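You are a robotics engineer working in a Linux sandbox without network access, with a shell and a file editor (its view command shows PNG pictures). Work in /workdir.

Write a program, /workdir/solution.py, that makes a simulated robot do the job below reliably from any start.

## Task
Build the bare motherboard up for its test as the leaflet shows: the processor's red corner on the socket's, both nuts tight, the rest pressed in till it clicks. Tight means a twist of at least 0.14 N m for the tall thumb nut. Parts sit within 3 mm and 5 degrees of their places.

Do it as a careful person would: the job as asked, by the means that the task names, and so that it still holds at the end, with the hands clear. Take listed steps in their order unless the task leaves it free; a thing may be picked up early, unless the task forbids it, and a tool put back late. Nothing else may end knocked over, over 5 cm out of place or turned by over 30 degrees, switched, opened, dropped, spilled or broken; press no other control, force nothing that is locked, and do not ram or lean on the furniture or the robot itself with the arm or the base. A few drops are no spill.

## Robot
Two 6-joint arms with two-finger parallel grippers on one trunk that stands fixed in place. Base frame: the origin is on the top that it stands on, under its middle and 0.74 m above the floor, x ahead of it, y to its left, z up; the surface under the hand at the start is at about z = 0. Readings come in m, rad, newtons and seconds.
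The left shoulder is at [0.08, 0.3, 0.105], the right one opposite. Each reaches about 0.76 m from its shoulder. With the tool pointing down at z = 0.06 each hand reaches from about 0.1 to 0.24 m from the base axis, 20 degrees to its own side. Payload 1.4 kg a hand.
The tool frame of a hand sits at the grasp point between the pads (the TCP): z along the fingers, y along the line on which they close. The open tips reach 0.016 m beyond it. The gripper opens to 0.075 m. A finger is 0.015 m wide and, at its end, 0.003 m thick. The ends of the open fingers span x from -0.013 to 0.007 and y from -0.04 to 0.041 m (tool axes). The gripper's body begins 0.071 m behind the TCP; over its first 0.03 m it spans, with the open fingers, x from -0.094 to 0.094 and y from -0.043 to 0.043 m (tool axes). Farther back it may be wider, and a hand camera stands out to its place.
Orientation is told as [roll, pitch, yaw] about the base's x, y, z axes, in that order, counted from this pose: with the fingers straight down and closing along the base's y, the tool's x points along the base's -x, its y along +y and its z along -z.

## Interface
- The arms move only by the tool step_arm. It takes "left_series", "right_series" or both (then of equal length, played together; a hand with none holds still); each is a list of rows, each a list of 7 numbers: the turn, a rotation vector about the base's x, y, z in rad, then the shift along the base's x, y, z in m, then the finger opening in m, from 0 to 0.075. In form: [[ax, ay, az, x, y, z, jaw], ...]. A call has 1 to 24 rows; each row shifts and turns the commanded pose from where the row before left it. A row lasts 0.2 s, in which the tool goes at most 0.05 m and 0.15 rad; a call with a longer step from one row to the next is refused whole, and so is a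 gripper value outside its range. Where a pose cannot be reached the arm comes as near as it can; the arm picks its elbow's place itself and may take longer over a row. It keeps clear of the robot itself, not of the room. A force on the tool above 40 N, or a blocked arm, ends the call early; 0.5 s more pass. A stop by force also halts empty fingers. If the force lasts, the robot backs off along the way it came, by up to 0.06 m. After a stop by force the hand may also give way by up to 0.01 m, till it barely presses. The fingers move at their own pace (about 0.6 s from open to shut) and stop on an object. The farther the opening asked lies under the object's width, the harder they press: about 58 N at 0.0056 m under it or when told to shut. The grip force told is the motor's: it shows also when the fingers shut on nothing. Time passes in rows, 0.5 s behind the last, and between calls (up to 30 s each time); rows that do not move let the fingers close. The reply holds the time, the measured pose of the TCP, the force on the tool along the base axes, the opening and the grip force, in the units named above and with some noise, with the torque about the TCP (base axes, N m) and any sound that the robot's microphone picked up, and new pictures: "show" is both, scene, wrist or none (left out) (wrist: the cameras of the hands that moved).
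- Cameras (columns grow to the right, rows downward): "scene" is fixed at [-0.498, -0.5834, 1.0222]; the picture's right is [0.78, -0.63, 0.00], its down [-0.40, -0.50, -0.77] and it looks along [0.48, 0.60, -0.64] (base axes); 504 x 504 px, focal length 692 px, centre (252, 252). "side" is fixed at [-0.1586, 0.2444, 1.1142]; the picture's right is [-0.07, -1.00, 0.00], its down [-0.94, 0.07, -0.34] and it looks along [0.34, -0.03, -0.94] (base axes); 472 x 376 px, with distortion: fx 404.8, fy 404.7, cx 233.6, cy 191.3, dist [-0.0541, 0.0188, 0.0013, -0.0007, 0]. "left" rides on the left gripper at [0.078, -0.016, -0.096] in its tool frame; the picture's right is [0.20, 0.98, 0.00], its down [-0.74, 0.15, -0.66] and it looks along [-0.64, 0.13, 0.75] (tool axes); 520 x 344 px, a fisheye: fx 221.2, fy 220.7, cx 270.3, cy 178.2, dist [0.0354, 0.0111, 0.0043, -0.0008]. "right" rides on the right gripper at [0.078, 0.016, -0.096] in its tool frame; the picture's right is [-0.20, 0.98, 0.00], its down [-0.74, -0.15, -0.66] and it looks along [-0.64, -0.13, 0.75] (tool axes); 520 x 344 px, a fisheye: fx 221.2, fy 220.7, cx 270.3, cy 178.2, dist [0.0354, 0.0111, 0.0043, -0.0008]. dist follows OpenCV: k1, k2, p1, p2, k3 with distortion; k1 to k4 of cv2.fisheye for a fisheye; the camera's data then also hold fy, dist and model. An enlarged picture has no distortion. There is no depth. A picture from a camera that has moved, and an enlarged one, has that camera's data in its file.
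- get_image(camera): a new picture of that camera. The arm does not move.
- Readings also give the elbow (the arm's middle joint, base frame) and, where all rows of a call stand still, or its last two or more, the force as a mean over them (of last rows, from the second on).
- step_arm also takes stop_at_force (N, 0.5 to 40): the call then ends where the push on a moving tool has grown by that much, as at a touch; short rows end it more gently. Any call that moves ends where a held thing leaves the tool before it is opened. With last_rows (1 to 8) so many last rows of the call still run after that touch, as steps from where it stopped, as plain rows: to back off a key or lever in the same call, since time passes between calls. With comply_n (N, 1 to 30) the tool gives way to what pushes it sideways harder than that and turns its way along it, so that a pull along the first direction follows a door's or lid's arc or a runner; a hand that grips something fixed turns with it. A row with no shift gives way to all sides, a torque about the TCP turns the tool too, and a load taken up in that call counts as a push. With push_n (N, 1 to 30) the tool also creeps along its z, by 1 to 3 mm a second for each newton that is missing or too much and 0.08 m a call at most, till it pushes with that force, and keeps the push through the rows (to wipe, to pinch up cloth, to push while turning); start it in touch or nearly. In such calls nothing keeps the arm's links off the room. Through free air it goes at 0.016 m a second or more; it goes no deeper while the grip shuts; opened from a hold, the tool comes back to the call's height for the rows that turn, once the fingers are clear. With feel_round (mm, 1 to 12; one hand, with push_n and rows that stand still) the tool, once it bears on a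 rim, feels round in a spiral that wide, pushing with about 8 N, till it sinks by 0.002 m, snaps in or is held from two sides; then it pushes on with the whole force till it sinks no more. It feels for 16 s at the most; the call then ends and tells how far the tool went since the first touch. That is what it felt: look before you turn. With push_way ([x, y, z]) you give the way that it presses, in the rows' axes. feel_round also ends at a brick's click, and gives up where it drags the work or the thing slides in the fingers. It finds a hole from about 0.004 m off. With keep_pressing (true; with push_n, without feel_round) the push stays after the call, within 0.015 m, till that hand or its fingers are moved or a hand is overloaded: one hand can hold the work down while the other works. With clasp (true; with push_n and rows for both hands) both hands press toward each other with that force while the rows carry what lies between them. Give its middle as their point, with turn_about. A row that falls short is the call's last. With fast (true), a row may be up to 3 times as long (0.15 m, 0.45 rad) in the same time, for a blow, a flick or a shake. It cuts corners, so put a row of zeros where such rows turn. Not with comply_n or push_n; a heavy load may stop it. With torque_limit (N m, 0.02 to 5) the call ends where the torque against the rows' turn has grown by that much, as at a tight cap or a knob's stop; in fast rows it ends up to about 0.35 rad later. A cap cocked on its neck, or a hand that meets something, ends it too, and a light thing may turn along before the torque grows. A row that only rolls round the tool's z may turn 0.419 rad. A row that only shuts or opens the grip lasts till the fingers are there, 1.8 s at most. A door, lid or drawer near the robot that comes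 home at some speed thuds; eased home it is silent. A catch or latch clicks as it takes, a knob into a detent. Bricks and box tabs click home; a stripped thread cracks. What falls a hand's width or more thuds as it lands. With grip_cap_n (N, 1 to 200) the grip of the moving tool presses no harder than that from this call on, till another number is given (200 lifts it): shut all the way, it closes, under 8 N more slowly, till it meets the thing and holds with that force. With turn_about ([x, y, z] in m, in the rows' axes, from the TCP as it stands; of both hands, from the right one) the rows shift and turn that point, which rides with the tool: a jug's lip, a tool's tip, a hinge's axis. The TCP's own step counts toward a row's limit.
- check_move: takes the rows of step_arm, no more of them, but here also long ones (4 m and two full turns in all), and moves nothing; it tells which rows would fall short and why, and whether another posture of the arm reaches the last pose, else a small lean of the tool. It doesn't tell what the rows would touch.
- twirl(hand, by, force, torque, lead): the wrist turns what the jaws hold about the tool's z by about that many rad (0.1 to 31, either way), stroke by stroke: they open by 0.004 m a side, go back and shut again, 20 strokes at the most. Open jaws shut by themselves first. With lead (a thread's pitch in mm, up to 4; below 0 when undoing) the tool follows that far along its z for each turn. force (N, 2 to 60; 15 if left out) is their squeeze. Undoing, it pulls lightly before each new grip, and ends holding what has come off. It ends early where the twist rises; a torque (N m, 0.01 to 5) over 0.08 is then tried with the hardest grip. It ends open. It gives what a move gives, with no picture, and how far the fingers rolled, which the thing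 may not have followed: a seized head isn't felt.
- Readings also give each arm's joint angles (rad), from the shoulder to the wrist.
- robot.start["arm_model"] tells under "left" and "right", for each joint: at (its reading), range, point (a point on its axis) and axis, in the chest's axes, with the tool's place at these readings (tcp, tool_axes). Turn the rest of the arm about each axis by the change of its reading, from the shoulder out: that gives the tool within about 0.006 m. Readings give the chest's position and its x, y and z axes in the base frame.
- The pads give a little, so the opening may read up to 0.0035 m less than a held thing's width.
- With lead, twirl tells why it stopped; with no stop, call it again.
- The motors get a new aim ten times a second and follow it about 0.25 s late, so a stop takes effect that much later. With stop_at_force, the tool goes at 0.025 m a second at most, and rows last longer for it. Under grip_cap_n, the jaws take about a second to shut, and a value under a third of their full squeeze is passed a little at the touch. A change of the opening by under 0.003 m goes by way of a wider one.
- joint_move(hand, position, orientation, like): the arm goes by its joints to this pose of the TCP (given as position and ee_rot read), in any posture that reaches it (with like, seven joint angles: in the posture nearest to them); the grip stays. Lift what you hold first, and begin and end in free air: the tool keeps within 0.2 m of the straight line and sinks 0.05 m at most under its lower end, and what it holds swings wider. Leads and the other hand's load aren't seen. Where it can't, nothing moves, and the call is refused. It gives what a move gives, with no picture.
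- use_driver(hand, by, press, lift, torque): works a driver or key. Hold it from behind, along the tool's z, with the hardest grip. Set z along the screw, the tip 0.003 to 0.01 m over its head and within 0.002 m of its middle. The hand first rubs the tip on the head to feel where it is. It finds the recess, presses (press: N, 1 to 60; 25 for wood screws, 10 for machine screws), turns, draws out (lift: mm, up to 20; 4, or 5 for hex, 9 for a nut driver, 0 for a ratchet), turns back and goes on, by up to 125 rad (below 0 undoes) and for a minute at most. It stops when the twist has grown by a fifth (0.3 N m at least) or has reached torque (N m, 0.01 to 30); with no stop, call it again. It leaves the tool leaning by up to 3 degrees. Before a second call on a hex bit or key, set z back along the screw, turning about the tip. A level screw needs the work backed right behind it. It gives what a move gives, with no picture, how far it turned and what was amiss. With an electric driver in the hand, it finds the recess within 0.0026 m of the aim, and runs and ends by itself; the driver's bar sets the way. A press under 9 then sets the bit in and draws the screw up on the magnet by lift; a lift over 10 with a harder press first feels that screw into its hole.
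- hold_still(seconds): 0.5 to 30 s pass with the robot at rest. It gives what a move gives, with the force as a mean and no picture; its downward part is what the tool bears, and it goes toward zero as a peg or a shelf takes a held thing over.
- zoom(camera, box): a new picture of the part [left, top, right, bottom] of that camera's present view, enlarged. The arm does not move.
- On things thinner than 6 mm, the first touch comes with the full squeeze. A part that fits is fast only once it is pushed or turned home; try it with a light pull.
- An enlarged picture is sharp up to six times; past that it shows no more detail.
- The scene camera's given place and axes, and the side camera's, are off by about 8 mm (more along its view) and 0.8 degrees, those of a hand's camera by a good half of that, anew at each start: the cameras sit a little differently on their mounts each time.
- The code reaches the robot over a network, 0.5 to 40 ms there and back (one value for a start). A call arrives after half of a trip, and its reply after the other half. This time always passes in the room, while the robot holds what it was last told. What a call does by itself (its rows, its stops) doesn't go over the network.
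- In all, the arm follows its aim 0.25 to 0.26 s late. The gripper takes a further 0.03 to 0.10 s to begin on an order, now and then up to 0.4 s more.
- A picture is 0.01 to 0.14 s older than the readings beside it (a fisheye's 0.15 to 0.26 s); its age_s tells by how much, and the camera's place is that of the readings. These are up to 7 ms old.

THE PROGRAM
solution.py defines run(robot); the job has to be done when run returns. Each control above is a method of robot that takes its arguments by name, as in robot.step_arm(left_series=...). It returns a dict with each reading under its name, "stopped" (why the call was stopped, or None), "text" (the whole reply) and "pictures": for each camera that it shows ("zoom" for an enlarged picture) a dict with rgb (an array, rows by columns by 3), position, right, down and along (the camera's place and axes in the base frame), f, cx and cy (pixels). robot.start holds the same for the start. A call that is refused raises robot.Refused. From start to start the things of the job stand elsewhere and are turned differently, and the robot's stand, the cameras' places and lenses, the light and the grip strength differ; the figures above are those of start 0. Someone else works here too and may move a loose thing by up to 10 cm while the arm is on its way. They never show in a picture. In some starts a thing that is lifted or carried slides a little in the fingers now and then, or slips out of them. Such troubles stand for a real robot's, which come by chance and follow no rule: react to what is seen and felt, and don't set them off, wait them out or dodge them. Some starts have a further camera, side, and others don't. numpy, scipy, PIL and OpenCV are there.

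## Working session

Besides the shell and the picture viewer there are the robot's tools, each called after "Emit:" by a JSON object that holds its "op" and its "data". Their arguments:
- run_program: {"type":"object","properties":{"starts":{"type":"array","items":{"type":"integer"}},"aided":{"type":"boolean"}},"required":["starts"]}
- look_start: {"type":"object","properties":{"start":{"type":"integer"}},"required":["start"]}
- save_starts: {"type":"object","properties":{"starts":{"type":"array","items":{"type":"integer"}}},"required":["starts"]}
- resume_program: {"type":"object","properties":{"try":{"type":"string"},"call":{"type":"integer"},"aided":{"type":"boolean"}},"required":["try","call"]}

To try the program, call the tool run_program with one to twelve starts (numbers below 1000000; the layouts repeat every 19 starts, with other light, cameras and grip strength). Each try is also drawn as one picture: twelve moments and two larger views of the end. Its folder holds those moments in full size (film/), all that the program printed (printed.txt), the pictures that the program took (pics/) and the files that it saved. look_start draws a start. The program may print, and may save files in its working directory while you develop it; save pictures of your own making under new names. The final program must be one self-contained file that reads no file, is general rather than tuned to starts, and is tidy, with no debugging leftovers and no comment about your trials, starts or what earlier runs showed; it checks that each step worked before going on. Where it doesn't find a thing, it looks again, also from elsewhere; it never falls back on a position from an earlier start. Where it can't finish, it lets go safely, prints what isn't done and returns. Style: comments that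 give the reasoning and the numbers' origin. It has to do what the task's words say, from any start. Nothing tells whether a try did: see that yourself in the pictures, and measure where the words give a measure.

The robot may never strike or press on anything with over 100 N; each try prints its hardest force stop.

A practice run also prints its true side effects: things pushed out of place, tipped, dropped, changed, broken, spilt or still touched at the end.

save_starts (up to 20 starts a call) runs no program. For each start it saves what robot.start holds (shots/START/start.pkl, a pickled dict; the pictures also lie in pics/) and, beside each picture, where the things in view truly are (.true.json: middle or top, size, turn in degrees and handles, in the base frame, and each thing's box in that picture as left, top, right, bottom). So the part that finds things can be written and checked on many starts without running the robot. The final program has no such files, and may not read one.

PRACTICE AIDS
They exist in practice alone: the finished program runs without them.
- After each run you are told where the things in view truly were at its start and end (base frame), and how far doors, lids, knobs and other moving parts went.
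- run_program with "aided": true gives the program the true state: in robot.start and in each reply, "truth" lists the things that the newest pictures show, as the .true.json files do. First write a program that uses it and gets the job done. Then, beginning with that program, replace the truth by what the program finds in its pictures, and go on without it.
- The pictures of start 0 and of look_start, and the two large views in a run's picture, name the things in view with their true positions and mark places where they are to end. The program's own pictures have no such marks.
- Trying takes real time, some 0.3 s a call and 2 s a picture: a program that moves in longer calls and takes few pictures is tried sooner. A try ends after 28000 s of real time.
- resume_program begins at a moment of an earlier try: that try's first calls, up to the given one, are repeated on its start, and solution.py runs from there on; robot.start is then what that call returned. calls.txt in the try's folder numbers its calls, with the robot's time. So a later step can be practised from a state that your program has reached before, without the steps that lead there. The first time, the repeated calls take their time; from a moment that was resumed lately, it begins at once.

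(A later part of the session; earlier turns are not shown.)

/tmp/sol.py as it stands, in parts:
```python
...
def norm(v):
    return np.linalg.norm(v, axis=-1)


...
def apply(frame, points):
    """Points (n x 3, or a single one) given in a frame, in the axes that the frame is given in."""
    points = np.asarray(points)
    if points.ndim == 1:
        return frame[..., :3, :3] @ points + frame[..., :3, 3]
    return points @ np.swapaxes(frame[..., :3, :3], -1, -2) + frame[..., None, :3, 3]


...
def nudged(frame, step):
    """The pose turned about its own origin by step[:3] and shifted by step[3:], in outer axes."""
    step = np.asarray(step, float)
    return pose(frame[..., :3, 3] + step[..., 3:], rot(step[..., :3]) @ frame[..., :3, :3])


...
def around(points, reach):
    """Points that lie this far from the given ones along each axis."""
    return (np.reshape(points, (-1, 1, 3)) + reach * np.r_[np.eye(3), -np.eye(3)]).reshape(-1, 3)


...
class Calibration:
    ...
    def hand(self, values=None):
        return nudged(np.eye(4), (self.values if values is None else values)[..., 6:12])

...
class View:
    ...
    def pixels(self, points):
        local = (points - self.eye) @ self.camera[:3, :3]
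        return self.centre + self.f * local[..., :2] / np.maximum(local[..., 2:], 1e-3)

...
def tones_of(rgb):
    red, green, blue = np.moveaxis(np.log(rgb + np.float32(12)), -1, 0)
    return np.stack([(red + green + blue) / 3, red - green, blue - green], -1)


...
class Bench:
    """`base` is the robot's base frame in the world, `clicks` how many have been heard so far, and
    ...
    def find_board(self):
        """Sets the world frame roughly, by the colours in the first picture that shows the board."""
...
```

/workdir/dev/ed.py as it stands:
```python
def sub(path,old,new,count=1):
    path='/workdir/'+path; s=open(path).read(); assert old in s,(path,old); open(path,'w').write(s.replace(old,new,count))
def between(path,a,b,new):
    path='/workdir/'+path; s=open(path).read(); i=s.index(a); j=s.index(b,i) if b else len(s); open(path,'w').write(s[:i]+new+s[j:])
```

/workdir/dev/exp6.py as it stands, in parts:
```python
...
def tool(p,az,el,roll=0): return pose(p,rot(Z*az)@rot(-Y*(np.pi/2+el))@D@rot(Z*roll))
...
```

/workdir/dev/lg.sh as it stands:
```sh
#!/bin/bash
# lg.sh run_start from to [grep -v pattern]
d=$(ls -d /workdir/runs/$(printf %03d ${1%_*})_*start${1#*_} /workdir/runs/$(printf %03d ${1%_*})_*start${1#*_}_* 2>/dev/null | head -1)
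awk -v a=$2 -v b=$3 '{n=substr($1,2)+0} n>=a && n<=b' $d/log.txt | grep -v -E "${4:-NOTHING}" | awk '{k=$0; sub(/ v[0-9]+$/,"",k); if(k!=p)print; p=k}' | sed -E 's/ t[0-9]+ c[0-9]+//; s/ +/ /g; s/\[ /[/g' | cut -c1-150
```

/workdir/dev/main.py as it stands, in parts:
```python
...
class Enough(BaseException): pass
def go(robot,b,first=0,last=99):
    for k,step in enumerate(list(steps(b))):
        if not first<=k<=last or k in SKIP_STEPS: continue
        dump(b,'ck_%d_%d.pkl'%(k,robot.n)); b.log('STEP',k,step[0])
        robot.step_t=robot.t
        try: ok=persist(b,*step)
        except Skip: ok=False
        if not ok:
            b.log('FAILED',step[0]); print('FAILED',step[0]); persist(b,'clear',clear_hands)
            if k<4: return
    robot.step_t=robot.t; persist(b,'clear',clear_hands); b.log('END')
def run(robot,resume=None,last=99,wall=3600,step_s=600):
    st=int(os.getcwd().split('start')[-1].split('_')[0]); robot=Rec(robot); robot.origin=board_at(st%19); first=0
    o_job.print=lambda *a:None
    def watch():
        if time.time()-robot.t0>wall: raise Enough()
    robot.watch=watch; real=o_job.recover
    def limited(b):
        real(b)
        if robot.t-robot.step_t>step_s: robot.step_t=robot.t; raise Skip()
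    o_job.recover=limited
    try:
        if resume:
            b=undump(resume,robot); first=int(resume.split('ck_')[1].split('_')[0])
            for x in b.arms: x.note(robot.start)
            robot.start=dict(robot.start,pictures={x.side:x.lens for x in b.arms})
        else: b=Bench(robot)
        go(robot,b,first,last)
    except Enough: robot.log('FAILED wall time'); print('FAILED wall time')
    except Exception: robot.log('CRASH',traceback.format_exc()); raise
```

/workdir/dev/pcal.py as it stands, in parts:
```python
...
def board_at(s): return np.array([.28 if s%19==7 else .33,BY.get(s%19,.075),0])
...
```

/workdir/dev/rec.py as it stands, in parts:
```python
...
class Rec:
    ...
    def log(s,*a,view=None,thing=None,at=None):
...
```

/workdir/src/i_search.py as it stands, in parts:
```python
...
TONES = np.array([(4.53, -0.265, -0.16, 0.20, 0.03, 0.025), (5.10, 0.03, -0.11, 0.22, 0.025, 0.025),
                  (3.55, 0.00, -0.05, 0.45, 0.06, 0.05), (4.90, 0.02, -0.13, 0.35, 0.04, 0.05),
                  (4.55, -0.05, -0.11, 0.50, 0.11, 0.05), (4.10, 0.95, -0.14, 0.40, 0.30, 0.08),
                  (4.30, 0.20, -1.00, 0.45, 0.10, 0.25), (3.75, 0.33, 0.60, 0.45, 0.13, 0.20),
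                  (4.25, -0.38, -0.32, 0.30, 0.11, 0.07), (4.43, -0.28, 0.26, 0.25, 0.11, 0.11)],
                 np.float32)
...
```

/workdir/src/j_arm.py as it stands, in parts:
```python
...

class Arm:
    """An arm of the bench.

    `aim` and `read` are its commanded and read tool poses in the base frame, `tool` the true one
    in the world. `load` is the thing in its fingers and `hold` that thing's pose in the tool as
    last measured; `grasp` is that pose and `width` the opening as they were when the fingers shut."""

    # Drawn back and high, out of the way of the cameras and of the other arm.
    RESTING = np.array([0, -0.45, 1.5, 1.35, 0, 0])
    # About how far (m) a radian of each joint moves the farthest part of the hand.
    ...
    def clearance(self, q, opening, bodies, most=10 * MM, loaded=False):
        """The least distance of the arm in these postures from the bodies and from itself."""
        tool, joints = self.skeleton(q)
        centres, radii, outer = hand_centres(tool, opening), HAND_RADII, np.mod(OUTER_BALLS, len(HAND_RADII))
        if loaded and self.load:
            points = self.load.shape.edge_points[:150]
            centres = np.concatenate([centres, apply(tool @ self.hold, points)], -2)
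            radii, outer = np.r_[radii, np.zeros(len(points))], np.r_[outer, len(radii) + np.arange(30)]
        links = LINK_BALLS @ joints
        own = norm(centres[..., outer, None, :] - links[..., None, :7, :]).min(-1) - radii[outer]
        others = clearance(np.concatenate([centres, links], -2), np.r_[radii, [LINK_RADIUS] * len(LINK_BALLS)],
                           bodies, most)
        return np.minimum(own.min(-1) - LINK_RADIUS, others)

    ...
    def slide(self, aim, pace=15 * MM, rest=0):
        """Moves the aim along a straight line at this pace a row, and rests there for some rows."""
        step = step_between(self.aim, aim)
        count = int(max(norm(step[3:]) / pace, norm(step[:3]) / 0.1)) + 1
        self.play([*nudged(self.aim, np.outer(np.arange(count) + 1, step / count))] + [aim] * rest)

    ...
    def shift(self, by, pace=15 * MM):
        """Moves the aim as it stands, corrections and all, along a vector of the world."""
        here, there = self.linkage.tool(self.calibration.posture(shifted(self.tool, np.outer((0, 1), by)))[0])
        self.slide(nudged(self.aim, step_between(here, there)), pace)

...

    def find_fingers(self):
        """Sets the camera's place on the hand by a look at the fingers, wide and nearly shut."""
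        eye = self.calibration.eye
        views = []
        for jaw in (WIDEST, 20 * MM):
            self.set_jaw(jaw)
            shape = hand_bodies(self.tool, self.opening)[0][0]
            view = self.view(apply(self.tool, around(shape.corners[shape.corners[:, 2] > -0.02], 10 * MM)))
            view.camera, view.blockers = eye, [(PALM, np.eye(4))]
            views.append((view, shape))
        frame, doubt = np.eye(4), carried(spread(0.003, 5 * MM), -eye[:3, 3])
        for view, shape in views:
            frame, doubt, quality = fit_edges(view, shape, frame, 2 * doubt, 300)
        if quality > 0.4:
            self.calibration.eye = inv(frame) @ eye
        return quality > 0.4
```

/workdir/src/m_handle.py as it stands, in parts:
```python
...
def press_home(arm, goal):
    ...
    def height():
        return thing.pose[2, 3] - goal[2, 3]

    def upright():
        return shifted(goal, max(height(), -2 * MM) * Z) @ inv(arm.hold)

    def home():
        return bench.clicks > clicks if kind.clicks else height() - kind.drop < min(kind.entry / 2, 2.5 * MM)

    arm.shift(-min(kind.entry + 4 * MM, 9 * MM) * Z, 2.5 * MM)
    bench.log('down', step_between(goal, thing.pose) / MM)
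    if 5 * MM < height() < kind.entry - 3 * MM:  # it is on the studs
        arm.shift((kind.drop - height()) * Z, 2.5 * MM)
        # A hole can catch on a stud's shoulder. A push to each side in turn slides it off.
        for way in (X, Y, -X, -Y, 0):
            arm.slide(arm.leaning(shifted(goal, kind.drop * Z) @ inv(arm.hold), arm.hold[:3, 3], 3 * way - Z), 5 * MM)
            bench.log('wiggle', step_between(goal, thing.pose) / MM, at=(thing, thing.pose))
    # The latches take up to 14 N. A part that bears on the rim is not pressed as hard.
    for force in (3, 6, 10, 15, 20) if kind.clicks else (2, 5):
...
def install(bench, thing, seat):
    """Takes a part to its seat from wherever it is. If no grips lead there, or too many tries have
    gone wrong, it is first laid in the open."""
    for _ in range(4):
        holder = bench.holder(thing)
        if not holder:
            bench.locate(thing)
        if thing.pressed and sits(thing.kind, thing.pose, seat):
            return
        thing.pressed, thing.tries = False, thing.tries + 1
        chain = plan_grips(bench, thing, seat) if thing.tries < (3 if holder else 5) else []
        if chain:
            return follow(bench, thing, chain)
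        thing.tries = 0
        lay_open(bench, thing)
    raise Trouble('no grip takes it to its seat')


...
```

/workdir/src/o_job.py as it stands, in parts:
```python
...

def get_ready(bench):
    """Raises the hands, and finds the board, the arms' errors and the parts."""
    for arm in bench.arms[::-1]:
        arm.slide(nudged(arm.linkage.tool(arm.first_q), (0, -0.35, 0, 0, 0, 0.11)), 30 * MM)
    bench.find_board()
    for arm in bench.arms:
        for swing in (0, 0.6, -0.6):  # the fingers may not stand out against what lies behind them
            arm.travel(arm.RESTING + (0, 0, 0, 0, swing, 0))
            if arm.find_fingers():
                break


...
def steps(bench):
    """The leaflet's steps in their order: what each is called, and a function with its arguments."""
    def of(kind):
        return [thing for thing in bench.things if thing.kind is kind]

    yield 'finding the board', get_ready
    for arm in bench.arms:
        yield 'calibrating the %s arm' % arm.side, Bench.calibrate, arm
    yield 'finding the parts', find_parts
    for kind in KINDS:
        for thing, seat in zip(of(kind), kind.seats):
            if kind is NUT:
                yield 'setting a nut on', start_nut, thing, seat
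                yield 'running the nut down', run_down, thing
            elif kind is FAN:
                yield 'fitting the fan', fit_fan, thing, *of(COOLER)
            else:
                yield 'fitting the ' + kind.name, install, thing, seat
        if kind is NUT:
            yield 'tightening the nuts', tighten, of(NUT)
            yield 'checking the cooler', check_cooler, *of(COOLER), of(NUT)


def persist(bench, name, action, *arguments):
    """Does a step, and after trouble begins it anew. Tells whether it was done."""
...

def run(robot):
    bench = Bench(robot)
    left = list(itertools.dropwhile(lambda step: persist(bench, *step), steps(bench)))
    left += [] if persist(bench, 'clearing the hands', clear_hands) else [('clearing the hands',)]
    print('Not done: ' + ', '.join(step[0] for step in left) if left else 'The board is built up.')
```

Emit:
{"op": "run_program", "data": {"starts": [1,2], "aided": true}}

```text
start 1: the program ran to its end; ended at 22 s after 76 calls; force stops 0; side effects: none; picture: runs/020_start1/film.png
truly, at the start (base frame, m): test processor middle [0.215, -0.103, 0.027], turned -90.0 degrees; socket frame middle [0.283, -0.193, 0.023], turned -90.0 degrees; heat sink cooler middle [0.36, -0.193, 0.028], turned -90.0 degrees; tall thumb nut middle [0.15, 0.087, 0.019], turned -119.0 degrees; tall thumb nut middle [0.16, -0.157, 0.019], turned -167.0 degrees; clip-on fan middle [0.157, -0.269, 0.015], turned 171.0 degrees; silver memory stick middle [0.469, -0.17, 0.031], turned -90.0 degrees; silver memory stick middle [0.427, -0.17, 0.031], turned -90.0 degrees; graphics card middle [0.467, 0.116, 0.018], turned 89.0 degrees; network card middle [0.45, 0.409, 0.014], turned -90.0 degrees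; square heat sink middle [0.326, 0.427, 0.015], turned 82.0 degrees; long heat sink middle [0.284, 0.363, 0.023], turned -17.0 degrees; boot stick middle [0.445, 0.247, 0.035], turned -90.0 degrees; buzzer middle [0.398, -0.083, 0.024], turned 163.0 degrees; start button plug middle [0.115, 0.238, 0.013], turned 113.0 degrees; blue staff t-shirt middle [0.327, -0.415, 0.044], its own corners (two of the hem, then the upper outer ends) [[0.233, -0.423, 0.003], [0.337, -0.397, 0.002], [0.246, -0.544, 0.012], [0.258, -0.356, 0.001]], the middle of its top edge [0.437, -0.447, 0.005], 12% lying open
truly, at the end (base frame, m): test processor middle [0.215, -0.103, 0.027], turned -90.0 degrees; socket frame middle [0.283, -0.193, 0.023], turned -90.0 degrees; heat sink cooler middle [0.36, -0.193, 0.028], turned -90.0 degrees; tall thumb nut middle [0.15, 0.087, 0.019], turned -119.0 degrees; tall thumb nut middle [0.16, -0.157, 0.019], turned -167.0 degrees; clip-on fan middle [0.157, -0.269, 0.015], turned 171.0 degrees; silver memory stick middle [0.469, -0.17, 0.031], turned -90.0 degrees; silver memory stick middle [0.427, -0.17, 0.031], turned -90.0 degrees; graphics card middle [0.467, 0.116, 0.018], turned 89.0 degrees; network card middle [0.45, 0.409, 0.014], turned -90.0 degrees; square heat sink middle [0.326, 0.427, 0.015], turned 82.0 degrees; long heat sink middle [0.284, 0.363, 0.023], turned -17.0 degrees; boot stick middle [0.445, 0.247, 0.035], turned -90.0 degrees; buzzer middle [0.398, -0.083, 0.024], turned 163.0 degrees; start button plug middle [0.115, 0.238, 0.013], turned 113.0 degrees; blue staff t-shirt middle [0.327, -0.415, 0.044], its own corners (two of the hem, then the upper outer ends) [[0.233, -0.423, 0.003], [0.337, -0.397, 0.002],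 [0.246, -0.544, 0.012], [0.258, -0.356, 0.001]], the middle of its top edge [0.437, -0.447, 0.005], 12% lying open

start 2: the program ran to its end; ended at 18 s after 25 calls; force stops 0; side effects: none; picture: runs/020_start2/film.png
truly, at the start (base frame, m): test processor middle [0.215, -0.103, 0.027], turned -90.0 degrees; socket frame middle [0.283, -0.193, 0.023], turned -90.0 degrees; heat sink cooler middle [0.36, -0.193, 0.028], turned -90.0 degrees; tall thumb nut middle [0.156, -0.225, 0.019], turned 145.0 degrees; tall thumb nut middle [0.092, 0.176, 0.007], turned 80.0 degrees; clip-on fan middle [0.148, -0.104, 0.014], turned -143.0 degrees; silver memory stick middle [0.469, -0.17, 0.031], turned -90.0 degrees; silver memory stick middle [0.427, -0.17, 0.031], turned -90.0 degrees; graphics card middle [0.398, 0.473, 0.01], turned -120.0 degrees; network card middle [0.465, 0.144, 0.017], turned -180.0 degrees; square heat sink middle [0.278, 0.316, 0.021], turned 0.0 degrees; long heat sink middle [0.182, 0.382, 0.023], turned 98.0 degrees; boot stick middle [0.445, 0.247, 0.035], turned -90.0 degrees; buzzer middle [0.167, 0.018, 0.012], turned 41.0 degrees; start button plug middle [0.26, 0.407, 0.025], turned 94.0 degrees; blue staff t-shirt middle [0.327, -0.415, 0.044], its own corners (two of the hem, then the upper outer ends) [[0.233, -0.423, 0.003], [0.337, -0.397, 0.002], [0.246, -0.544, 0.012], [0.258, -0.356, 0.001]], the middle of its top edge [0.437, -0.447, 0.005], 12% lying open
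truly, at the end (base frame, m): test processor middle [0.215, -0.103, 0.027], turned -90.0 degrees; socket frame middle [0.283, -0.193, 0.023], turned -90.0 degrees; heat sink cooler middle [0.36, -0.193, 0.028], turned -90.0 degrees; tall thumb nut middle [0.156, -0.225, 0.019], turned 145.0 degrees; tall thumb nut middle [0.092, 0.176, 0.007], turned 80.0 degrees; clip-on fan middle [0.148, -0.104, 0.014], turned -143.0 degrees; silver memory stick middle [0.469, -0.17, 0.031], turned -90.0 degrees; silver memory stick middle [0.427, -0.17, 0.031], turned -90.0 degrees; graphics card middle [0.398, 0.473, 0.01], turned -120.0 degrees; network card middle [0.465, 0.144, 0.017], turned -180.0 degrees; square heat sink middle [0.278, 0.316, 0.021], turned 0.0 degrees; long heat sink middle [0.182, 0.382, 0.023], turned 98.0 degrees; boot stick middle [0.445, 0.247, 0.035], turned -90.0 degrees; buzzer middle [0.167, 0.018, 0.012], turned 41.0 degrees; start button plug middle [0.26, 0.407, 0.025], turned 94.0 degrees; blue staff t-shirt middle [0.327, -0.415, 0.044], its own corners (two of the hem, then the upper outer ends) [[0.233, -0.423, 0.003], [0.337, -0.397, 0.002], [0.246, -0.544, 0.012], [0.258, -0.356, 0.001]], the middle of its top edge [0.437, -0.447, 0.005], 12% lying open
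```

```bash
cd /workdir/dev; for s in 1 2; do grep -v "check_move\|rough inf left" ../runs/020_start$s/log.txt | cut -c1-170; done
```

```text
#22 t0 c6 rough 2.8 right 167 3.54 4.5 [-0.1 -0.4 -0.2  0.  -0.9 -0.7  0.8] 0.42 19.94
#22 t0 c6 GOT 018_start32 [ 171.  -339.5   24.6] [-0.4 -0.  -0.9] [-0.2  1.   0.1] 65.97
#42 t0 c11 rough 2.91 right 167 1.6 6.0 [-0.2 -0.3  0.   0.2 -0.3  0.   0.1] 0.53 17.45
#42 t0 c11 GOT 018_start32 [ 167.3 -340.1   22.3] [-0.5  0.  -0.9] [-0.1  1.   0.1] 60.97
#59 t0 c16 rough 2.99 right 167 2.13 4.5 [-0.2 -0.7 -0.1 -0.2  0.2 -0.8  0.7] 0.39 20.83
#59 t0 c16 GOT 018_start32 [ 173.  -339.1   23.5] [-0.4  0.1 -0.9] [-0.1  1.   0.1] 65.61
#76 t0 c21 rough 2.86 right 161 1.39 6.0 [-0.1 -0.5 -0.3 -1.  -0.9 -1.   0.6] 0.36 21.69
#76 t0 c21 GOT 018_start32 [ 169.1 -340.    22. ] [-0.4  0.  -0.9] [-0.2  1.   0.1] 64.84
#0 t0 c3 rough 3.2 left 223 1.94 12.0 [ 0.9 -0.9  0.8 -0.  -0.9  0.4  0.7] 0.07 149.32
#5 t0 c5 rough 2.59 right 218 2.4 7.5 [-0.2  0.4 -0.2 -0.4 -0.7 -0.2  0.9] 0.55 17.56
#5 t0 c5 GOT 018_start20 [ 160.  -239.8   26.8] [ 0.  -0.6 -0.8] [-1.   0.1 -0.1] 66.92
#5 t0 c7 rough 3.22 left 223 3.15 7.5 [ 0.9 -0.9  0.8  0.2  1.  -0.8  0.5] 0.07 150.93
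#18 t0 c10 rough 3.28 right 212 3.55 4.5 [-0.6 -0.1 -0.1 -0.5  0.3  0.4  0.3] 0.48 18.96
#18 t0 c10 GOT 018_start20 [ 161.7 -253.4   28.2] [-0.4 -0.6 -0.7] [ 0.7 -0.7  0.2] 73.26
#18 t0 c13 rough 1.38 left 149 5.0 13.5 [ 0.   0.9 -0.  -1.  -0.3  0.9  0.1] 0.09 133.0
#23 t0 c15 rough 1.44 right 155 5.0 13.5 [ 0.   0.  -0.  -0.9  0.3  1.   0.9] 0.15 33.32
#23 t0 c15 GOT 018_start22 [ 163.6 -190.4   35.4] [-0.2 -0.3 -0.9] [-0.3  0.9 -0.2] 63.96
#23 t0 c18 rough 1.39 left 142 5.0 13.5 [-0.1 -0.3  0.   0.6  1.   1.   0.8] 0.09 106.9
#25 t0 c20 rough 1.45 right 155 5.0 13.5 [ 0.   0.6  0.  -0.9  0.7  1.   0.3] 0.16 40.89
#25 t0 c20 GOT 018_start22 [ 159.1 -193.    33.7] [-0.3 -0.3 -0.9] [ 0.3 -0.9  0.2] 69.34
```

```bash
cd /workdir/dev; python3 near.py 18_21 548 550; python3 near.py 18_27 1586 1587 1588; bash lg.sh 18_21 535 600 | head -30; bash lg.sh 18_27 1575 1600 | head
```

```text
548 step_arm right 2 at [-220.9   99.8   43. ] z [-0.   0.1 -1. ] q [ 150   66  102  135   -9 -160] F [-0.3, -0.7, -0.2] T [-0.05, -0.01, -0.04] op 31.399999999999995 other F [0.2, -1.9, -0.9] 
    [(13.4, 'LINK', 'link8'), (14.9, 'thumb nut', [5, -1, 15]), (24.2, 'TABLE', [5, 1, 15])]
550 step_arm right 2 at [-220.9   99.1   35.3] z [-0.   0.1 -1. ] q [ 150   67  104  133   -9 -160] F [0.3, -1.1, 4.9] T [0.08, 0.11, 0.05] op 31.2 other F [0.1, 0.7, -1.5] 
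    [(8.3, 'thumb nut', [5, -1, 15]), (11.9, 'LINK', 'link8'), (16.7, 'TABLE', [5, 1, 15]), (19.4, 'FOOT', [-5, -1, 15])]
1586 hold_still left 0 at [182.3 276.5  59.1] z [ 0.   0.3 -0.9] q [  7  94  45 173 -31 -85] F [2.7, 0.5, 1.2] T [-0.01, 0.04, -0.02] op 61.4 other F [0.5, 0.8, 0.6] 
    [(10.2, 'SURROUNDINGS', 'link9'), (24.6, 'network card', [-5, 1, 15])]
#535 STEP 11 setting a nut on
#542 inspect thumb nut 0.89 0.32 err [0.2 0.7 -0.5] v77
#542 NO PLAN [0 0] [84 108]
#542 rough 2.0 right 93 3.78 10.5 [-0.2 0.5 0.3 0.3 -0.5 -1. -0. ] 0.14
#547 take thumb nut 0.93 [5.1 10.6 6.8 -0.2 -0. 0.8] 8.0 err [0. 0.8 0.1] v79
#550 UNSETTLED 0 [0.6 0. -6.1 0.7 -3.9 12.9]
#551 TROUBLE setting a nut on something keeps the fingers from it
#561 inspect thumb nut 0.92 0.3 err [0.7 0.6 -0.1] v80
#562 > check_move {} left hand would fall short: row 18, 19, 20, 21, 22 (row 18: the arm would meet the robot's body; short by 0.014 m and 0.14 rad; n
#562 refused left 502 -6.47
#563 > check_move {} left hand would fall short: row 11, 12, 13, 14, 15 (row 11: the arm would meet the robot's body; short by 0.019 m and 0.035 rad; 
#563 refused left 520 -11.13
#564 > check_move {} left hand would fall short: row 13 (row 13: the arm would meet the robot's body; short by 0.003 m and 0.0 rad; another posture of
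#564 refused left 214 4.44
#565 > check_move {} left hand would fall short: row 18, 19, 20, 21, 22 (row 18: the arm would meet the robot's body; short by 0.004 m and 0.035 rad; 
#565 refused left 208 -7.1
#565 NO PLAN [0 0] [84 108]
#565 rough 1.91 right 226 3.32 12.0 [-0.3 -0.6 0.1 -0.5 -0.2 -0.5 1. ] 0.2
#569 take thumb nut 0.82 [-15.6 4. -1.9 0.8 -0.2 0.2] 3.0 err [1.6 0.4 -0.1] v82
#574 UNSETTLED 2 [4.3 -2.6 4.6 1. -0.4 1.7]
#575 TROUBLE setting a nut on something keeps the fingers from it
#586 inspect thumb nut 0.92 0.31 err [-0.2 0.8 0.2] v83
#586 plan thumb nut 7.31 [('pick', 'right', 503), ('hand', 'left', 165)]
#591 take thumb nut 0.9 [-24.1 3. 2.3 0.1 -0.4 0.3] 5.0 err [-0.1 0.4 0.3] v85
#599 shut 7.9 9.2 [-1.8 -4.4 -9. -0.8 0.3 -0.1]
#1578 seated? graphics card 0.9 [-7.5 1.1 -0.7 -0.2 -0.1 0.4] err [-0.7 -0.1 0.2] v160
#1578 STEP 22 fitting the network card
#1584 inspect network card 0.82 0.4 err [1.1 -1.3 -1.4] v161
#1584 NO PLAN [0 0] [28 3]
#1584 rough 4.68 left 308 1.45 4.5 [0.4 0.9 0.5 0.1 -0.3 -0.2 0.5] 1.1
#1587 take network card 0.79 [3.4 -8.2 -7.8 1.4 -0.6 -1.4] 7.0 err [2.5 -2.1 -2.5] v163
#1588 UNSETTLED 0 [0.2 -4.6 3.1 1.9 -0.5 3.7]
#1589 TROUBLE fitting the network card something keeps the fingers from it
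#1597 inspect network card 0.81 0.32 err [0.7 -0.4 -0.9] v164
#1597 NO PLAN [0 0] [28 3]Traceback (most recent call last):
  File "/workdir/dev/near.py", line 9, in <module>
    for x in b.arms: x.note(r)
                     ~~~~~~^^^
  File "/workdir/src/j_arm.py", line 43, in note
    self.read, self.opening = read_pose(reply, self.side), reply[self.side + '_opening']
                              ~~~~~~~~~^^^^^^^^^^^^^^^^^^
  File "/workdir/src/b_kinematics.py", line 89, in read_pose
    turn = Rotation.from_euler('xyz', reading[side + '_ee_rot']).as_matrix()
                                      ~~~~~~~^^^^^^^^^^^^^^^^^^
KeyError: 'left_ee_rot'
```

```bash
cd /workdir/dev; bash lg.sh 18_28 1035 1110 "board|inspect" | head -50; bash lg.sh 18_27 1600 1900 "board|inspect" | head -70
```

```text
#1035 hover [0. 0.] [2.3 1.3 -2. 0.3 0.1 9. ]
#1036 down [8.5 -15.6 1.5 5. 1.3 7. ]
#1037 push 3 [7.1 -19.5 -3. 5.3 0.9 4.7] [1.8 -0.4 0.2]
#1038 push 6 [5.4 -14.5 -3.5 4.9 0.9 1.5] [2.2 0.1 0.7]
#1039 push 10 [3.1 -14.3 -8.1 4.4 0.7 -1.1] [2.3 0.4 4.2]
#1040 push 15 [4.8 -14.4 -7.1 3.4 0.4 -1.8] [0.8 -0.8 12.6]
#1041 push 20 [0.9 -5.6 -4.3 1.8 -0.3 -4.8] [1. 0.8 15.8]
#1047 hold start button [0.79, 0.79, 0.79] [-0.6 1.7 0.5 -0.7 -0. -0.7] err [-1. 0.3 0.3] v117
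#1051 hover [0.4 0. ] [-0. 2.2 0. 0.1 -0.2 8.8]
#1052 > step_arm {} stopped in row 4 (left hand): the force on the tool passed its limit at 40 N (the readings are from after the stop); the commanded
#1052 TROUBLE fitting the start button stopped in row 4 (left hand): the force on the tool passed its limit at 40 N (the readings are from after the s
#1054 plan start button 2.33 []
#1057 hold start button [0.78, 0.78, 0.77] [0.5 9.7 0.1 -0.5 -0.1 -0.9] err [-1. -0.6 0.2] v118
#1061 hover [0. 0.] [-0.1 0.8 -0.8 -0.1 0.1 9.3]
#1062 down [-0.2 2.8 0.7 -1.1 0.3 4.6]
#1063 push 3 [-0.1 0.8 0.6 -1.4 0.1 4.7] [-1.5 -0.8 3. ]
#1064 push 6 [-2.1 3.7 3.2 -1.6 -0.1 4.1] [1. 0. 6.7]
#1065 > step_arm {} heard: snap
#1065 push 10 [-2.1 8.7 0.8 -2.2 -0.2 0.7] [1.4 -0.4 6. ]
#1076 seated? start button 0.93 [-4. 7.5 -8.9 -0.1 -0.1 0.2] err [0. -0. 0.2] v119
#1076 STEP 20 fitting the buzzer
#1086 plan buzzer 9.91 [('pick', 'left', 249), ('hand', 'right', 597), ('hand', 'left', 306)]
#1090 take buzzer 0.96 [3.2 -2. -0.8 1.5 -0.3 -0.4] 11.0 err [0. -1.4 0.1] v122
#1095 shut 11.2 13.0 [-1. -1. -2.4 0.6 -0.6 -0.2]
#1098 hold buzzer [0.96, 0.96, 0.96] [7.4 2.1 1. -0.2 -0.1 -0.6] err [-0.1 -0.3 0.2] v123
#1103 hold buzzer [0.95, 0.95, 0.95] [-2. 4.5 1.5 -0.1 0.1 -0.6] err [-0.6 -0.3 -1. ] v124
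#1106 take buzzer 0.89 [9.8 -0.9 23.7 -1.1 2.1 0.5] 11.0 err [-2.3 1.6 0.5] v125
#1600 take network card 0.79 [2.6 -3.2 -3.4 1.2 -0.1 -0.9] 6.0 err [1.9 -0.5 -1.7] v166
#1608 shut 43.4 60.29 [0.3 1.2 -0.8 -0.5 0.3 0.1]
#1609 lay 2.62 [-85.3 426.8 21.9] 0.0
#1623 NO PLAN [0 0] [28 3]
#1623 rough 3.26 left 302 2.72 4.5 [-0.2 0.3 0.4 -1. -0.3 -0.9 0.3] 0.1
#1626 take network card 0.84 [7.4 -9.7 1.6 0.2 0.4 -1.1] 7.0 err [0.3 -1. -2.2] v169
#1633 shut 45.4 52.27 [0.8 0.2 -2. -0.7 -0.4 0.1]
#1634 lay 1.52 [-106.8 450.2 3.6] 0.0
#1646 plan network card 8.22 [('pick', 'left', 361), ('hand', 'right', 22)]
#1649 take network card 0.82 [0.2 -13.4 -0. 0.5 0.3 -0.7] 11.0 err [1.2 -1.3 -2.3] v172
#1654 shut 46.4 48.0 [2.7 4.9 0.8 0. -0.6 -0.1]
#1657 hold network card [0.82, 0.82, 0.82] [-4.6 -2. 4.8 -0.8 0.3 -0.3] err [0.8 -0.8 -2.5] v173
#1661 hold network card [0.81, 0.81, 0.81] [7.7 -5.2 -8.2 -0. -0.3 0.4] err [-0.1 -0.5 1.5] v174
#1664 take network card 0.76 [8.6 21.1 -8.8 -0.6 1.4 -1.4] 11.0 err [-0.1 0.8 -0.1] v175
#1669 shut 0.4 1.6 [2.7 -1.2 0.1 -0.2 -0.5 0.1]
#1674 hold network card [0.82, 0.83, 0.83] [-9.8 2. -3.3 0.9 0.2 0.9] err [0.4 1.9 0.6] v176
#1678 hold network card [0.81, 0.82, 0.82] [-9.4 2.6 -3.4 0.9 0.2 1.1] err [3.3 -1.3 -0.3] v177
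#1686 hover [0. 0.] [-0.7 -1.2 -2.2 0.3 -0.5 9.7]
#1687 down [12.4 -11.9 -4.6 2.4 1.6 8. ]
#1688 push 3 [5.4 -2.3 0.5 0.4 0.9 7.1] [1.8 0.8 2.5]
#1689 push 6 [4.4 6.9 5.8 -1. 1.6 5.3] [0.9 -0.4 4.7]
#1690 push 10 [6.7 9.1 5.1 -1.9 1.3 3.4] [-0.5 1. 10.4]
#1691 push 15 [-0.4 13.2 3.6 -2.5 0.4 1.1] [-1.1 -1.6 13. ]
#1692 > step_arm {} stopped in row 11 (right hand): the arm was blocked; the commanded pose is now the measured one
#1692 TROUBLE fitting the network card stopped in row 11 (right hand): the arm was blocked; the commanded pose is now the measured one
#1694 plan network card 4.7 []
#1698 hold network card [0.85, 0.86, 0.86] [-10.5 -45.8 -2.6 -1.3 0.3 2.1] err [0.7 -0.2 0. ] v178
#1700 UNSETTLED 1 [-2.5 10.5 4.5 -0.6 -0.6 -2.3]
#1704 UNSETTLED 2 [-1.8 5.3 1.9 -0.5 -1.2 -2. ]
#1705 hover [0. 0.] [-4.7 10.2 6.3 -1.8 -1.3 9. ]
#1706 down [6.9 6.8 8.7 -1.2 0.5 5.5]
#1707 push 3 [3. 11.5 11.7 -1.9 1. 4. ] [-1.3 1. 4.3]
#1708 push 6 [0.6 16.5 16.2 -2.8 1.1 1.4] [0.1 2.6 7.8]
#1709 > step_arm {} heard: snap
#1709 push 10 [-9.9 26. 14.9 -4.1 0.5 -4.2] [-0.3 -1.7 10.1]
#1722 seated? network card 0.83 [38.5 3. 3. -0.1 0. 0.6] err [-0.5 -0. 0.5] v179
#1723 END
```

```bash
cd /workdir; for d in runs/005_start4 runs/006_start14 runs/014_start23 runs/016_* runs/009_start0 runs/009_start12; do echo $d $(ls $d/pics | head -8); done; cat src/h_edges.py | sed -n 1,75p; sed -n 1,75p src/i_search.py
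```

```text
runs/005_start4 000_left.json 000_left.png 000_right.json 000_right.png 000_scene.json 000_scene.png 000_side.json 000_side.png
runs/006_start14 000_left.json 000_left.png 000_right.json 000_right.png 000_scene.json 000_scene.png 000_side.json 000_side.png
runs/014_start23 000_left.json 000_left.png 000_right.json 000_right.png 000_scene.json 000_scene.png 000_side.json 000_side.png
runs/016_start0 000_left.json 000_left.png 000_right.json 000_right.png 000_scene.json 000_scene.png 000_side.json 000_side.png
runs/016_start12 000_left.json 000_left.png 000_right.json 000_right.png 000_scene.json 000_scene.png 000_side.json 000_side.png
runs/016_start16 000_left.json 000_left.png 000_right.json 000_right.png 000_scene.json 000_scene.png 000_side.json 000_side.png
runs/016_start7 000_left.json 000_left.png 000_right.json 000_right.png 000_scene.json 000_scene.png 000_side.json 000_side.png
runs/009_start0 000_left.json 000_left.png 000_right.json 000_right.png 000_scene.json 000_scene.png 000_side.json 000_side.png
runs/009_start12 000_left.json 000_left.png 000_right.json 000_right.png 000_scene.json 000_scene.png 000_side.json 000_side.png
from g_calibration import *


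# ---------------------------------------------------------------------------------------------
# Measuring: a shape's edges are fitted to the edges in a picture.
# ---------------------------------------------------------------------------------------------

def camera_pose(picture):
    axes = np.array([picture['right'], picture['down'], picture['along']]).T
    return pose(picture['position'], Rotation.from_matrix(axes).as_matrix())


class View:
    """An enlarged picture with its camera's pose in the world and that pose's covariance.

    `blockers` lists the (shape, pose) of known things that may stand in front of what is sought."""

    def __init__(self, picture, camera, doubt, blockers=()):
        self.rgb, self.f = picture['rgb'], picture['f']
        self.centre = np.array([picture['cx'], picture['cy']]) - 0.5
        self.size = np.array(self.rgb.shape[1::-1])
        self.camera, self.doubt, self.blockers = camera, doubt, list(blockers)
        self.smooth = cv2.GaussianBlur(self.rgb.astype(np.float32), (0, 0), 0.8)
        # Most of a picture is plain, so its median slope is the slope of its grain.
        self.grain = float(np.median(norm(self.smooth[2::7, ::7] - self.smooth[:-2:7, ::7]))) / 2

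    @property
    def eye(self):
        return self.camera[:3, 3]

    def pixels(self, points):
        local = (points - self.eye) @ self.camera[:3, :3]
        return self.centre + self.f * local[..., :2] / np.maximum(local[..., 2:], 1e-3)

    def holds(self, pixels, border=3):
        return ((pixels > border) & (pixels < self.size - 1 - border)).all(-1)

    def blocked(self, points):
        """Which points known things hide. What a point merely rests on does not count."""
        return hidden(points + 4 * MM * unit(self.eye - points), self.eye, self.blockers, 0.5 * MM)

    def edges_of(self, shape, frame, most):
        """Visible edge points: their numbers, pixels, normals in the picture, and how many pixels
        a step of the pose moves each along its normal."""
        eye = apply(inv(frame), self.eye)
        index, points, _ = shape.facing_edges(eye)
        points = apply(frame, points)
        pixels = self.pixels(points)
        keep = np.flatnonzero(self.holds(pixels))[:3 * most]
        keep = keep[~hidden(shape.edge_points[index[keep]], eye, [(shape, np.eye(4))])]
        keep = keep[~self.blocked(points[keep])][:most]
        index, points, pixels = index[keep], points[keep], pixels[keep]
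        across = np.cross(points - self.eye, shape.edge_ways[index] @ frame[:3, :3].T)
        normals = across @ self.camera[:3, :2]
        depth = (points - self.eye) @ self.camera[:3, 2]
        across *= (self.f / depth / norm(normals))[:, None]
        return index, pixels, unit(normals), np.c_[np.cross(points - frame[:3, 3], across), across]

    def steps_near(self, pixels, normals, reach):
        """The clearest steps of colour along each normal: their offsets and clearness (0 to 1)."""
        offsets = np.arange(-reach - 2, reach + 3)
        line = pixels[:, None] + normals[:, None] * offsets[:, None]
        along = normals[:, None, ::-1] * [1, -1]
        left, middle, right = (cv2.remap(self.smooth, (line + k * along).astype(np.float32), None,
                                         cv2.INTER_LINEAR, borderMode=cv2.BORDER_REPLICATE)
                               for k in (-2, 0, 2))
        profile = (left + middle + right) / 3
        # A slope along the edge belongs to some other edge that crosses it.
        slope = norm(profile[:, 2:] - profile[:, :-2]) / 2 - norm(left - right)[:, 1:-1] / 6
        before, here, after = slope[:, :-2], slope[:, 1:-1], slope[:, 2:]
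        faint = 1.5 * self.grain + 0.015 * (norm(profile[:, 2:-2]) + 20)
        clear = np.where((here > before) & (here >= after), np.maximum(here, 0) / faint, 0) ** 2
        exact = offsets[2:-2] + 0.5 * (before - after) / np.minimum(before + after - 2 * here, -1e-6)
        best = np.argsort(-clear, 1)[:, :3 + reach // 8]
        clear = np.take_along_axis(clear, best, 1)
from h_edges import *
from collections import namedtuple


# ---------------------------------------------------------------------------------------------
# Finding: poses are sought at which a shape's colours explain the pictures better than what is
# known to be there. The best of them are then measured by their edges.
# ---------------------------------------------------------------------------------------------

# A pixel's tone is the brightness, red less green, and blue less green of log(value + 12).
# For each of COLOURS: its usual tone and the spread about it, read from pictures.
TONES = np.array([(4.53, -0.265, -0.16, 0.20, 0.03, 0.025), (5.10, 0.03, -0.11, 0.22, 0.025, 0.025),
                  (3.55, 0.00, -0.05, 0.45, 0.06, 0.05), (4.90, 0.02, -0.13, 0.35, 0.04, 0.05),
                  (4.55, -0.05, -0.11, 0.50, 0.11, 0.05), (4.10, 0.95, -0.14, 0.40, 0.30, 0.08),
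                  (4.30, 0.20, -1.00, 0.45, 0.10, 0.25), (3.75, 0.33, 0.60, 0.45, 0.13, 0.20),
                  (4.25, -0.38, -0.32, 0.30, 0.11, 0.07), (4.43, -0.28, 0.26, 0.25, 0.11, 0.11)],
                 np.float32)


def tones_of(rgb):
    red, green, blue = np.moveaxis(np.log(rgb + np.float32(12)), -1, 0)
    return np.stack([(red + green + blue) / 3, red - green, blue - green], -1)


def sunflower(count):
    """Evenly spread points: shares from 0 to 1, each with a direction in the plane."""
    angles = np.arange(count) * np.pi * (3 - np.sqrt(5))
    return (np.arange(count)[:, None] + 0.5) / count, np.c_[np.cos(angles), np.sin(angles)]


@lru_cache(None)
def looks(shape, count=64):
    """Ways all round a shape, and for each some points that show, their colours and the area.
    Small marks tell most, so a rare colour gets more points than its share."""
    share, round_about = sunflower(150)
    ways = np.c_[2 * np.sqrt(share * (1 - share)) * round_about, 1 - 2 * share]
    share, round_about = sunflower(16 * count)
    points, colours, areas = [], [], []
    for axes in facing(ways):
        eye = shape.middle + 20 * shape.radius * axes[:, 2]
        rays = shape.middle - eye + shape.radius * np.sqrt(share) * round_about @ axes[:, :2].T
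        reach, colour = shape.cast(eye, rays)
        hits = np.flatnonzero(colour >= 0)
        hits = hits[np.argsort(colour[hits], kind='stable')]
        weights = np.cumsum(np.maximum(np.bincount(colour[hits]) / len(hits), 0.02)[colour[hits]] ** -0.5)
        some = hits[np.searchsorted(weights, (np.arange(count) + 0.5) / count * weights[-1])]
        points.append(eye + reach[some, None] * rays[some])
        colours.append(colour[some])
        areas.append(np.pi * shape.radius ** 2 * len(hits) / len(rays))
    return ways, np.array(points, np.float32), np.array(colours), np.array(areas)


class Evidence:
    """A view at half its size. For each pixel: the log likelihood of each colour (`fits`) and of
    what is known to be there (`known`), and how far off that is."""

    def __init__(self, view):
        self.view = view
        tones = tones_of(cv2.resize(view.rgb, None, fx=0.5, fy=0.5, interpolation=cv2.INTER_AREA))
        self.depth = np.full(tones.shape[:2], np.inf, np.float32)
        colour = self.paint(view.blockers)
        # Mat and table tell this picture's exposure and colour cast.
        plain = np.isin(colour, (0, 1))
        if plain.mean() > 0.05:
            tones -= np.clip(np.median(tones[plain] - TONES[colour[plain], :3], 0),
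                             (-0.6, -0.08, -0.08), (0.6, 0.08, 0.08))
        # Student's law, since shadows and glare are common, over a floor for what is none of these.
        off = (tones[..., None, :] - TONES[:, :3]) / TONES[:, 3:]
        fits = (1 + dot(off, off) / 5) ** -4 / TONES[:, 3:].prod(1)
        fits[..., COLOURS.index('metal')] += 0.3 * fits[..., :2].sum(-1)  # it mirrors mat and table
        fits[..., COLOURS.index('white')] += 0.8 * fits[..., 1]  # and this is much like the table
        fits = np.log(fits + 1)
        self.fits = np.dstack([fits, fits.max(-1)]).astype(np.float16)
        self.known = np.zeros(self.depth.shape, np.float32)
        self.explain(np.where(colour < 0, OTHER, colour))
```

```bash
cd /workdir; ls runs/014_start23/pics runs/016_start0/pics | head -40; head -12 runs/014_start23/calls.txt | cut -c1-120; python3 - <<'E'
import cv2,numpy as np,glob
rows=[]
for d in ('014_start23','014_start14','016_start0','016_start12'):
    a=cv2.imread('runs/%s/pics/000_right.png'%d); z=sorted(glob.glob('runs/%s/pics/*zoom*.png'%d))
    ims=[a]+[cv2.imread(x) for x in z[2:4]]
    ims=[cv2.resize(i,(390,258)) for i in ims]+[np.zeros((258,390,3),np.uint8)]*3
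    rows.append(np.hstack(ims[:3]))
cv2.imwrite('/tmp/m.png',np.vstack(rows))
E
```

```text
runs/014_start23/pics:
000_left.json
000_left.png
000_right.json
000_right.png
000_scene.json
000_scene.png
000_side.json
000_side.png
005_zoom.json
005_zoom.png
008_zoom.json
008_zoom.png
014_zoom.json
014_zoom.png

runs/016_start0/pics:
000_left.json
000_left.png
000_right.json
000_right.png
000_scene.json
000_scene.png
000_side.json
000_side.png
007_zoom.json
007_zoom.png
010_zoom.json
010_zoom.png
015_zoom.json
015_zoom.png
018_zoom.json
018_zoom.png
022_zoom.json
022_zoom.png
026_zoom.json
026_zoom.png
029_zoom.json
029_zoom.png
033_zoom.json
1 3.2 s step_arm
2 4.5 s step_arm
3 5.5 s hold_still
4 5.5 s zoom
5 6.9 s step_arm
6 7.9 s hold_still
7 7.9 s zoom
8 11.1 s step_arm
9 11.8 s step_arm
10 13.5 s step_arm
11 14.6 s hold_still
12 14.6 s zoom
```

View /tmp/m.png

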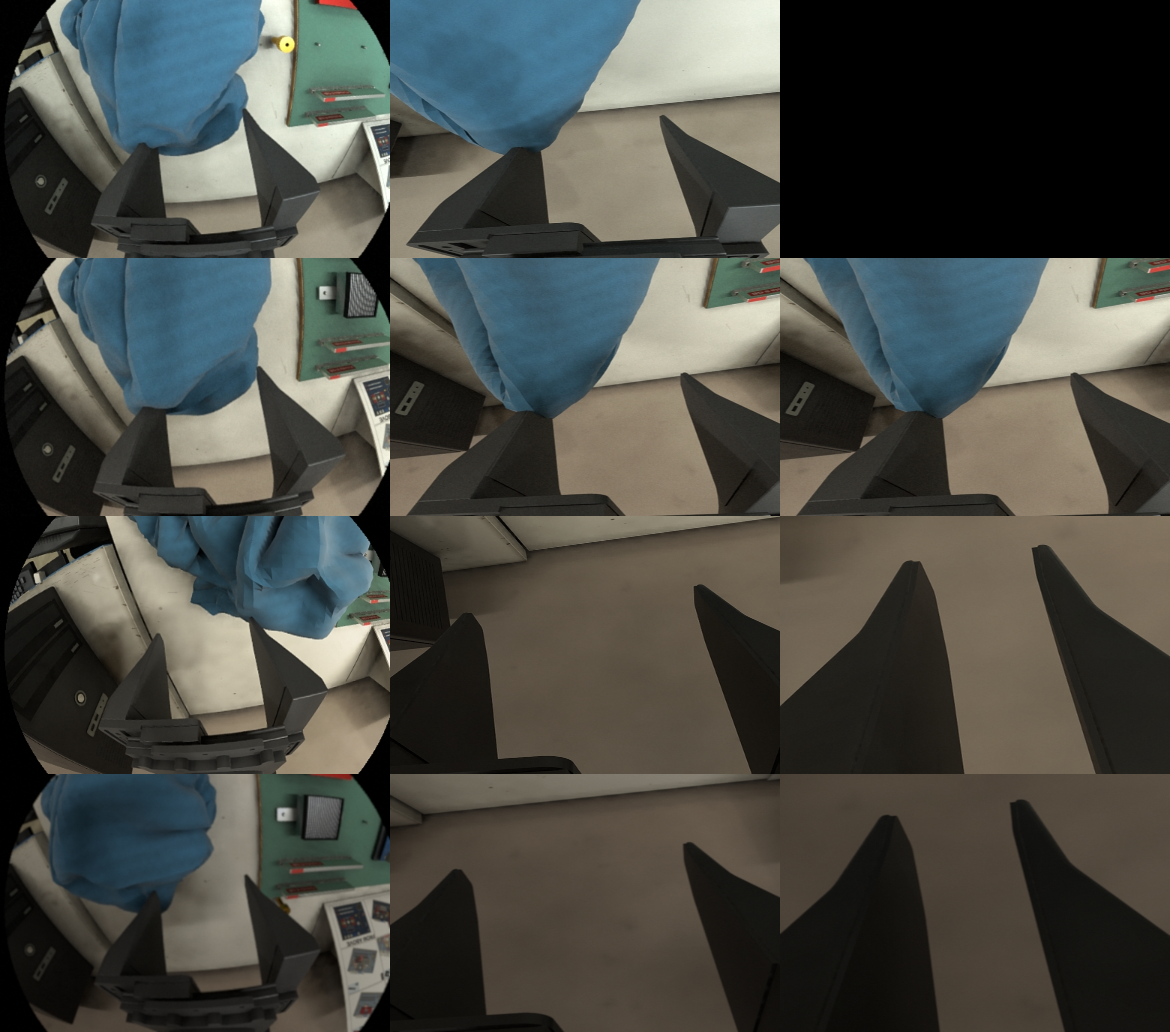

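```bash
cd /workdir/dev; cat > /tmp/e4.py <<'E'
from ed import *
sub('src/j_arm.py','''class Arm:
''','''class Stuck(Exception):
    """The robot cannot go on without doing harm."""


class Arm:
''')
sub('src/j_arm.py','''    def find_fingers(self):''','''    def snagged(self):
        """Whether a vivid colour, like the laundry's, shows all round where a black fingertip should."""
        tips = apply(self.tool, np.outer((1, -1), Y * self.opening / 2) + TIP * Z)
        view = self.view(around(tips, 20 * MM))
        columns, rows = np.clip(view.pixels(around(tips, 5 * MM)), 0, view.size - 1).astype(int).T
        hues = tones_of(view.smooth[rows, columns])[:, 1:] - TONES[COLOURS.index('black'), 1:3]
        return (norm(hues) > 0.3).reshape(2, -1).all(1).any()

    def find_fingers(self):''')
sub('src/j_arm.py','''        others = clearance(np.concatenate([centres, links], -2), np.r_[radii, [LINK_RADIUS] * len(LINK_BALLS)],
                           bodies, most)
        return np.minimum(own.min(-1) - LINK_RADIUS, others)''','''        # The links' places and shapes are known less well than the hand's.
        radii = np.r_[radii, [LINK_RADIUS + 12 * MM] * len(LINK_BALLS)]
        others = clearance(np.concatenate([centres, links], -2), radii, bodies, most)
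        return np.minimum(own.min(-1) - LINK_RADIUS, others)''')
sub('src/m_handle.py','''    arm.shift(-min(kind.entry + 4 * MM, 9 * MM) * Z, 2.5 * MM)
''','''    for _ in range(4):
        arm.shift(-min(kind.entry + 4 * MM, 9 * MM) / 4 * Z)
        # A slanted hand that is sent on down would shove the part off the rim that it has met.
        if height() > kind.entry - 1 * MM and norm((thing.pose - goal)[:2, 3]) > 1.5 * MM:
            break
''')
between('src/o_job.py','def get_ready','    bench.find_board()','''def raise_hands(bench):
    """Lifts each hand and tips it outward, so that its camera looks past the table. Cloth that
    stays on a finger even then would be dragged over the work, so that hand is put back."""
    for arm in bench.arms[::-1]:
        first = arm.linkage.tool(arm.first_q)
        for tilt in (0.35, 0.7, 0.2):
            arm.slide(nudged(first, (0, -tilt, 0, 0, 0, 0.11)), 30 * MM)
            if not arm.snagged():
                break
        else:
            arm.slide(first, 30 * MM)
            raise Stuck('a finger of the %s hand is caught in the laundry' % arm.side)


def get_ready(bench):
    """Finds the board, and each camera's place on its hand."""
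''')
sub('src/o_job.py','''    yield 'finding the board', get_ready''','''    yield 'raising the hands', raise_hands
    yield 'finding the board', get_ready''')
between('src/o_job.py','def run(robot):',None,'''def run(robot):
    bench = Bench(robot)
    left = list(steps(bench))
    try:
        while left and persist(bench, *left[0]):
            left.pop(0)
        if not persist(bench, 'clearing the hands', clear_hands):
            left.append(['clearing the hands'])
    except Stuck as reason:
        print('Stopped: %s.' % reason)
    print('Not done: ' + ', '.join(step[0] for step in left) if left else 'The board is built up.')
''')
sub('dev/main.py','for k,step in enumerate(list(steps(b))):','for k,step in enumerate(list(steps(b)),-1):')
sub('dev/main.py','def go(robot,b,first=0,last=99):','def go(robot,b,first=-1,last=99):')
sub('dev/main.py','board_at(st%19); first=0','board_at(st%19); first=-1')
sub('dev/main.py',"    except Exception: robot.log('CRASH'","    except Stuck as e: robot.log('FAILED',e); print(e)\n    except Exception: robot.log('CRASH'")
E
cp -r ../src /tmp/src_before; (time python3 trough.py 0: 1: 2: 3: 5: 6: 7: 8: > /tmp/a_old.txt & python3 trough.py 9: 10: 11: 12: 13: 16: 17: 18: > /tmp/b_old.txt; wait) 2>&1 | tail -3;  PYTHONPATH=. python3 /tmp/e4.py; (python3 trough.py 0: 1: 2: 3: 5: 6: 7: 8: > /tmp/a_new.txt & python3 trough.py 9: 10: 11: 12: 13: 16: 17: 18: > /tmp/b_new.txt; wait) 2>&1 | tail -3; for x in old new; do echo $x; cat /tmp/a_$x.txt /tmp/b_$x.txt | sed -E 's/\[[^]]*\] strain/strain/' | cut -c1-150; done
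```

```text
    s='rough %.1f %s g%d gap%.1f bite%.1f %s strain%.1f'%b.out[-1][1:]+' (%.0fs)'%(time.time()-t)
      ~~~~~~~~~~~~~~~~~~~~~~~~~~~~~~~~~~~~~~~~~~~~~~~~~~^~~~~~~~~~~~~~
TypeError: not all arguments converted during string formatting
    s='rough %.1f %s g%d gap%.1f bite%.1f %s strain%.1f'%b.out[-1][1:]+' (%.0fs)'%(time.time()-t)
      ~~~~~~~~~~~~~~~~~~~~~~~~~~~~~~~~~~~~~~~~~~~~~~~~~~^~~~~~~~~~~~~~
TypeError: not all arguments converted during string formatting
old
new
```

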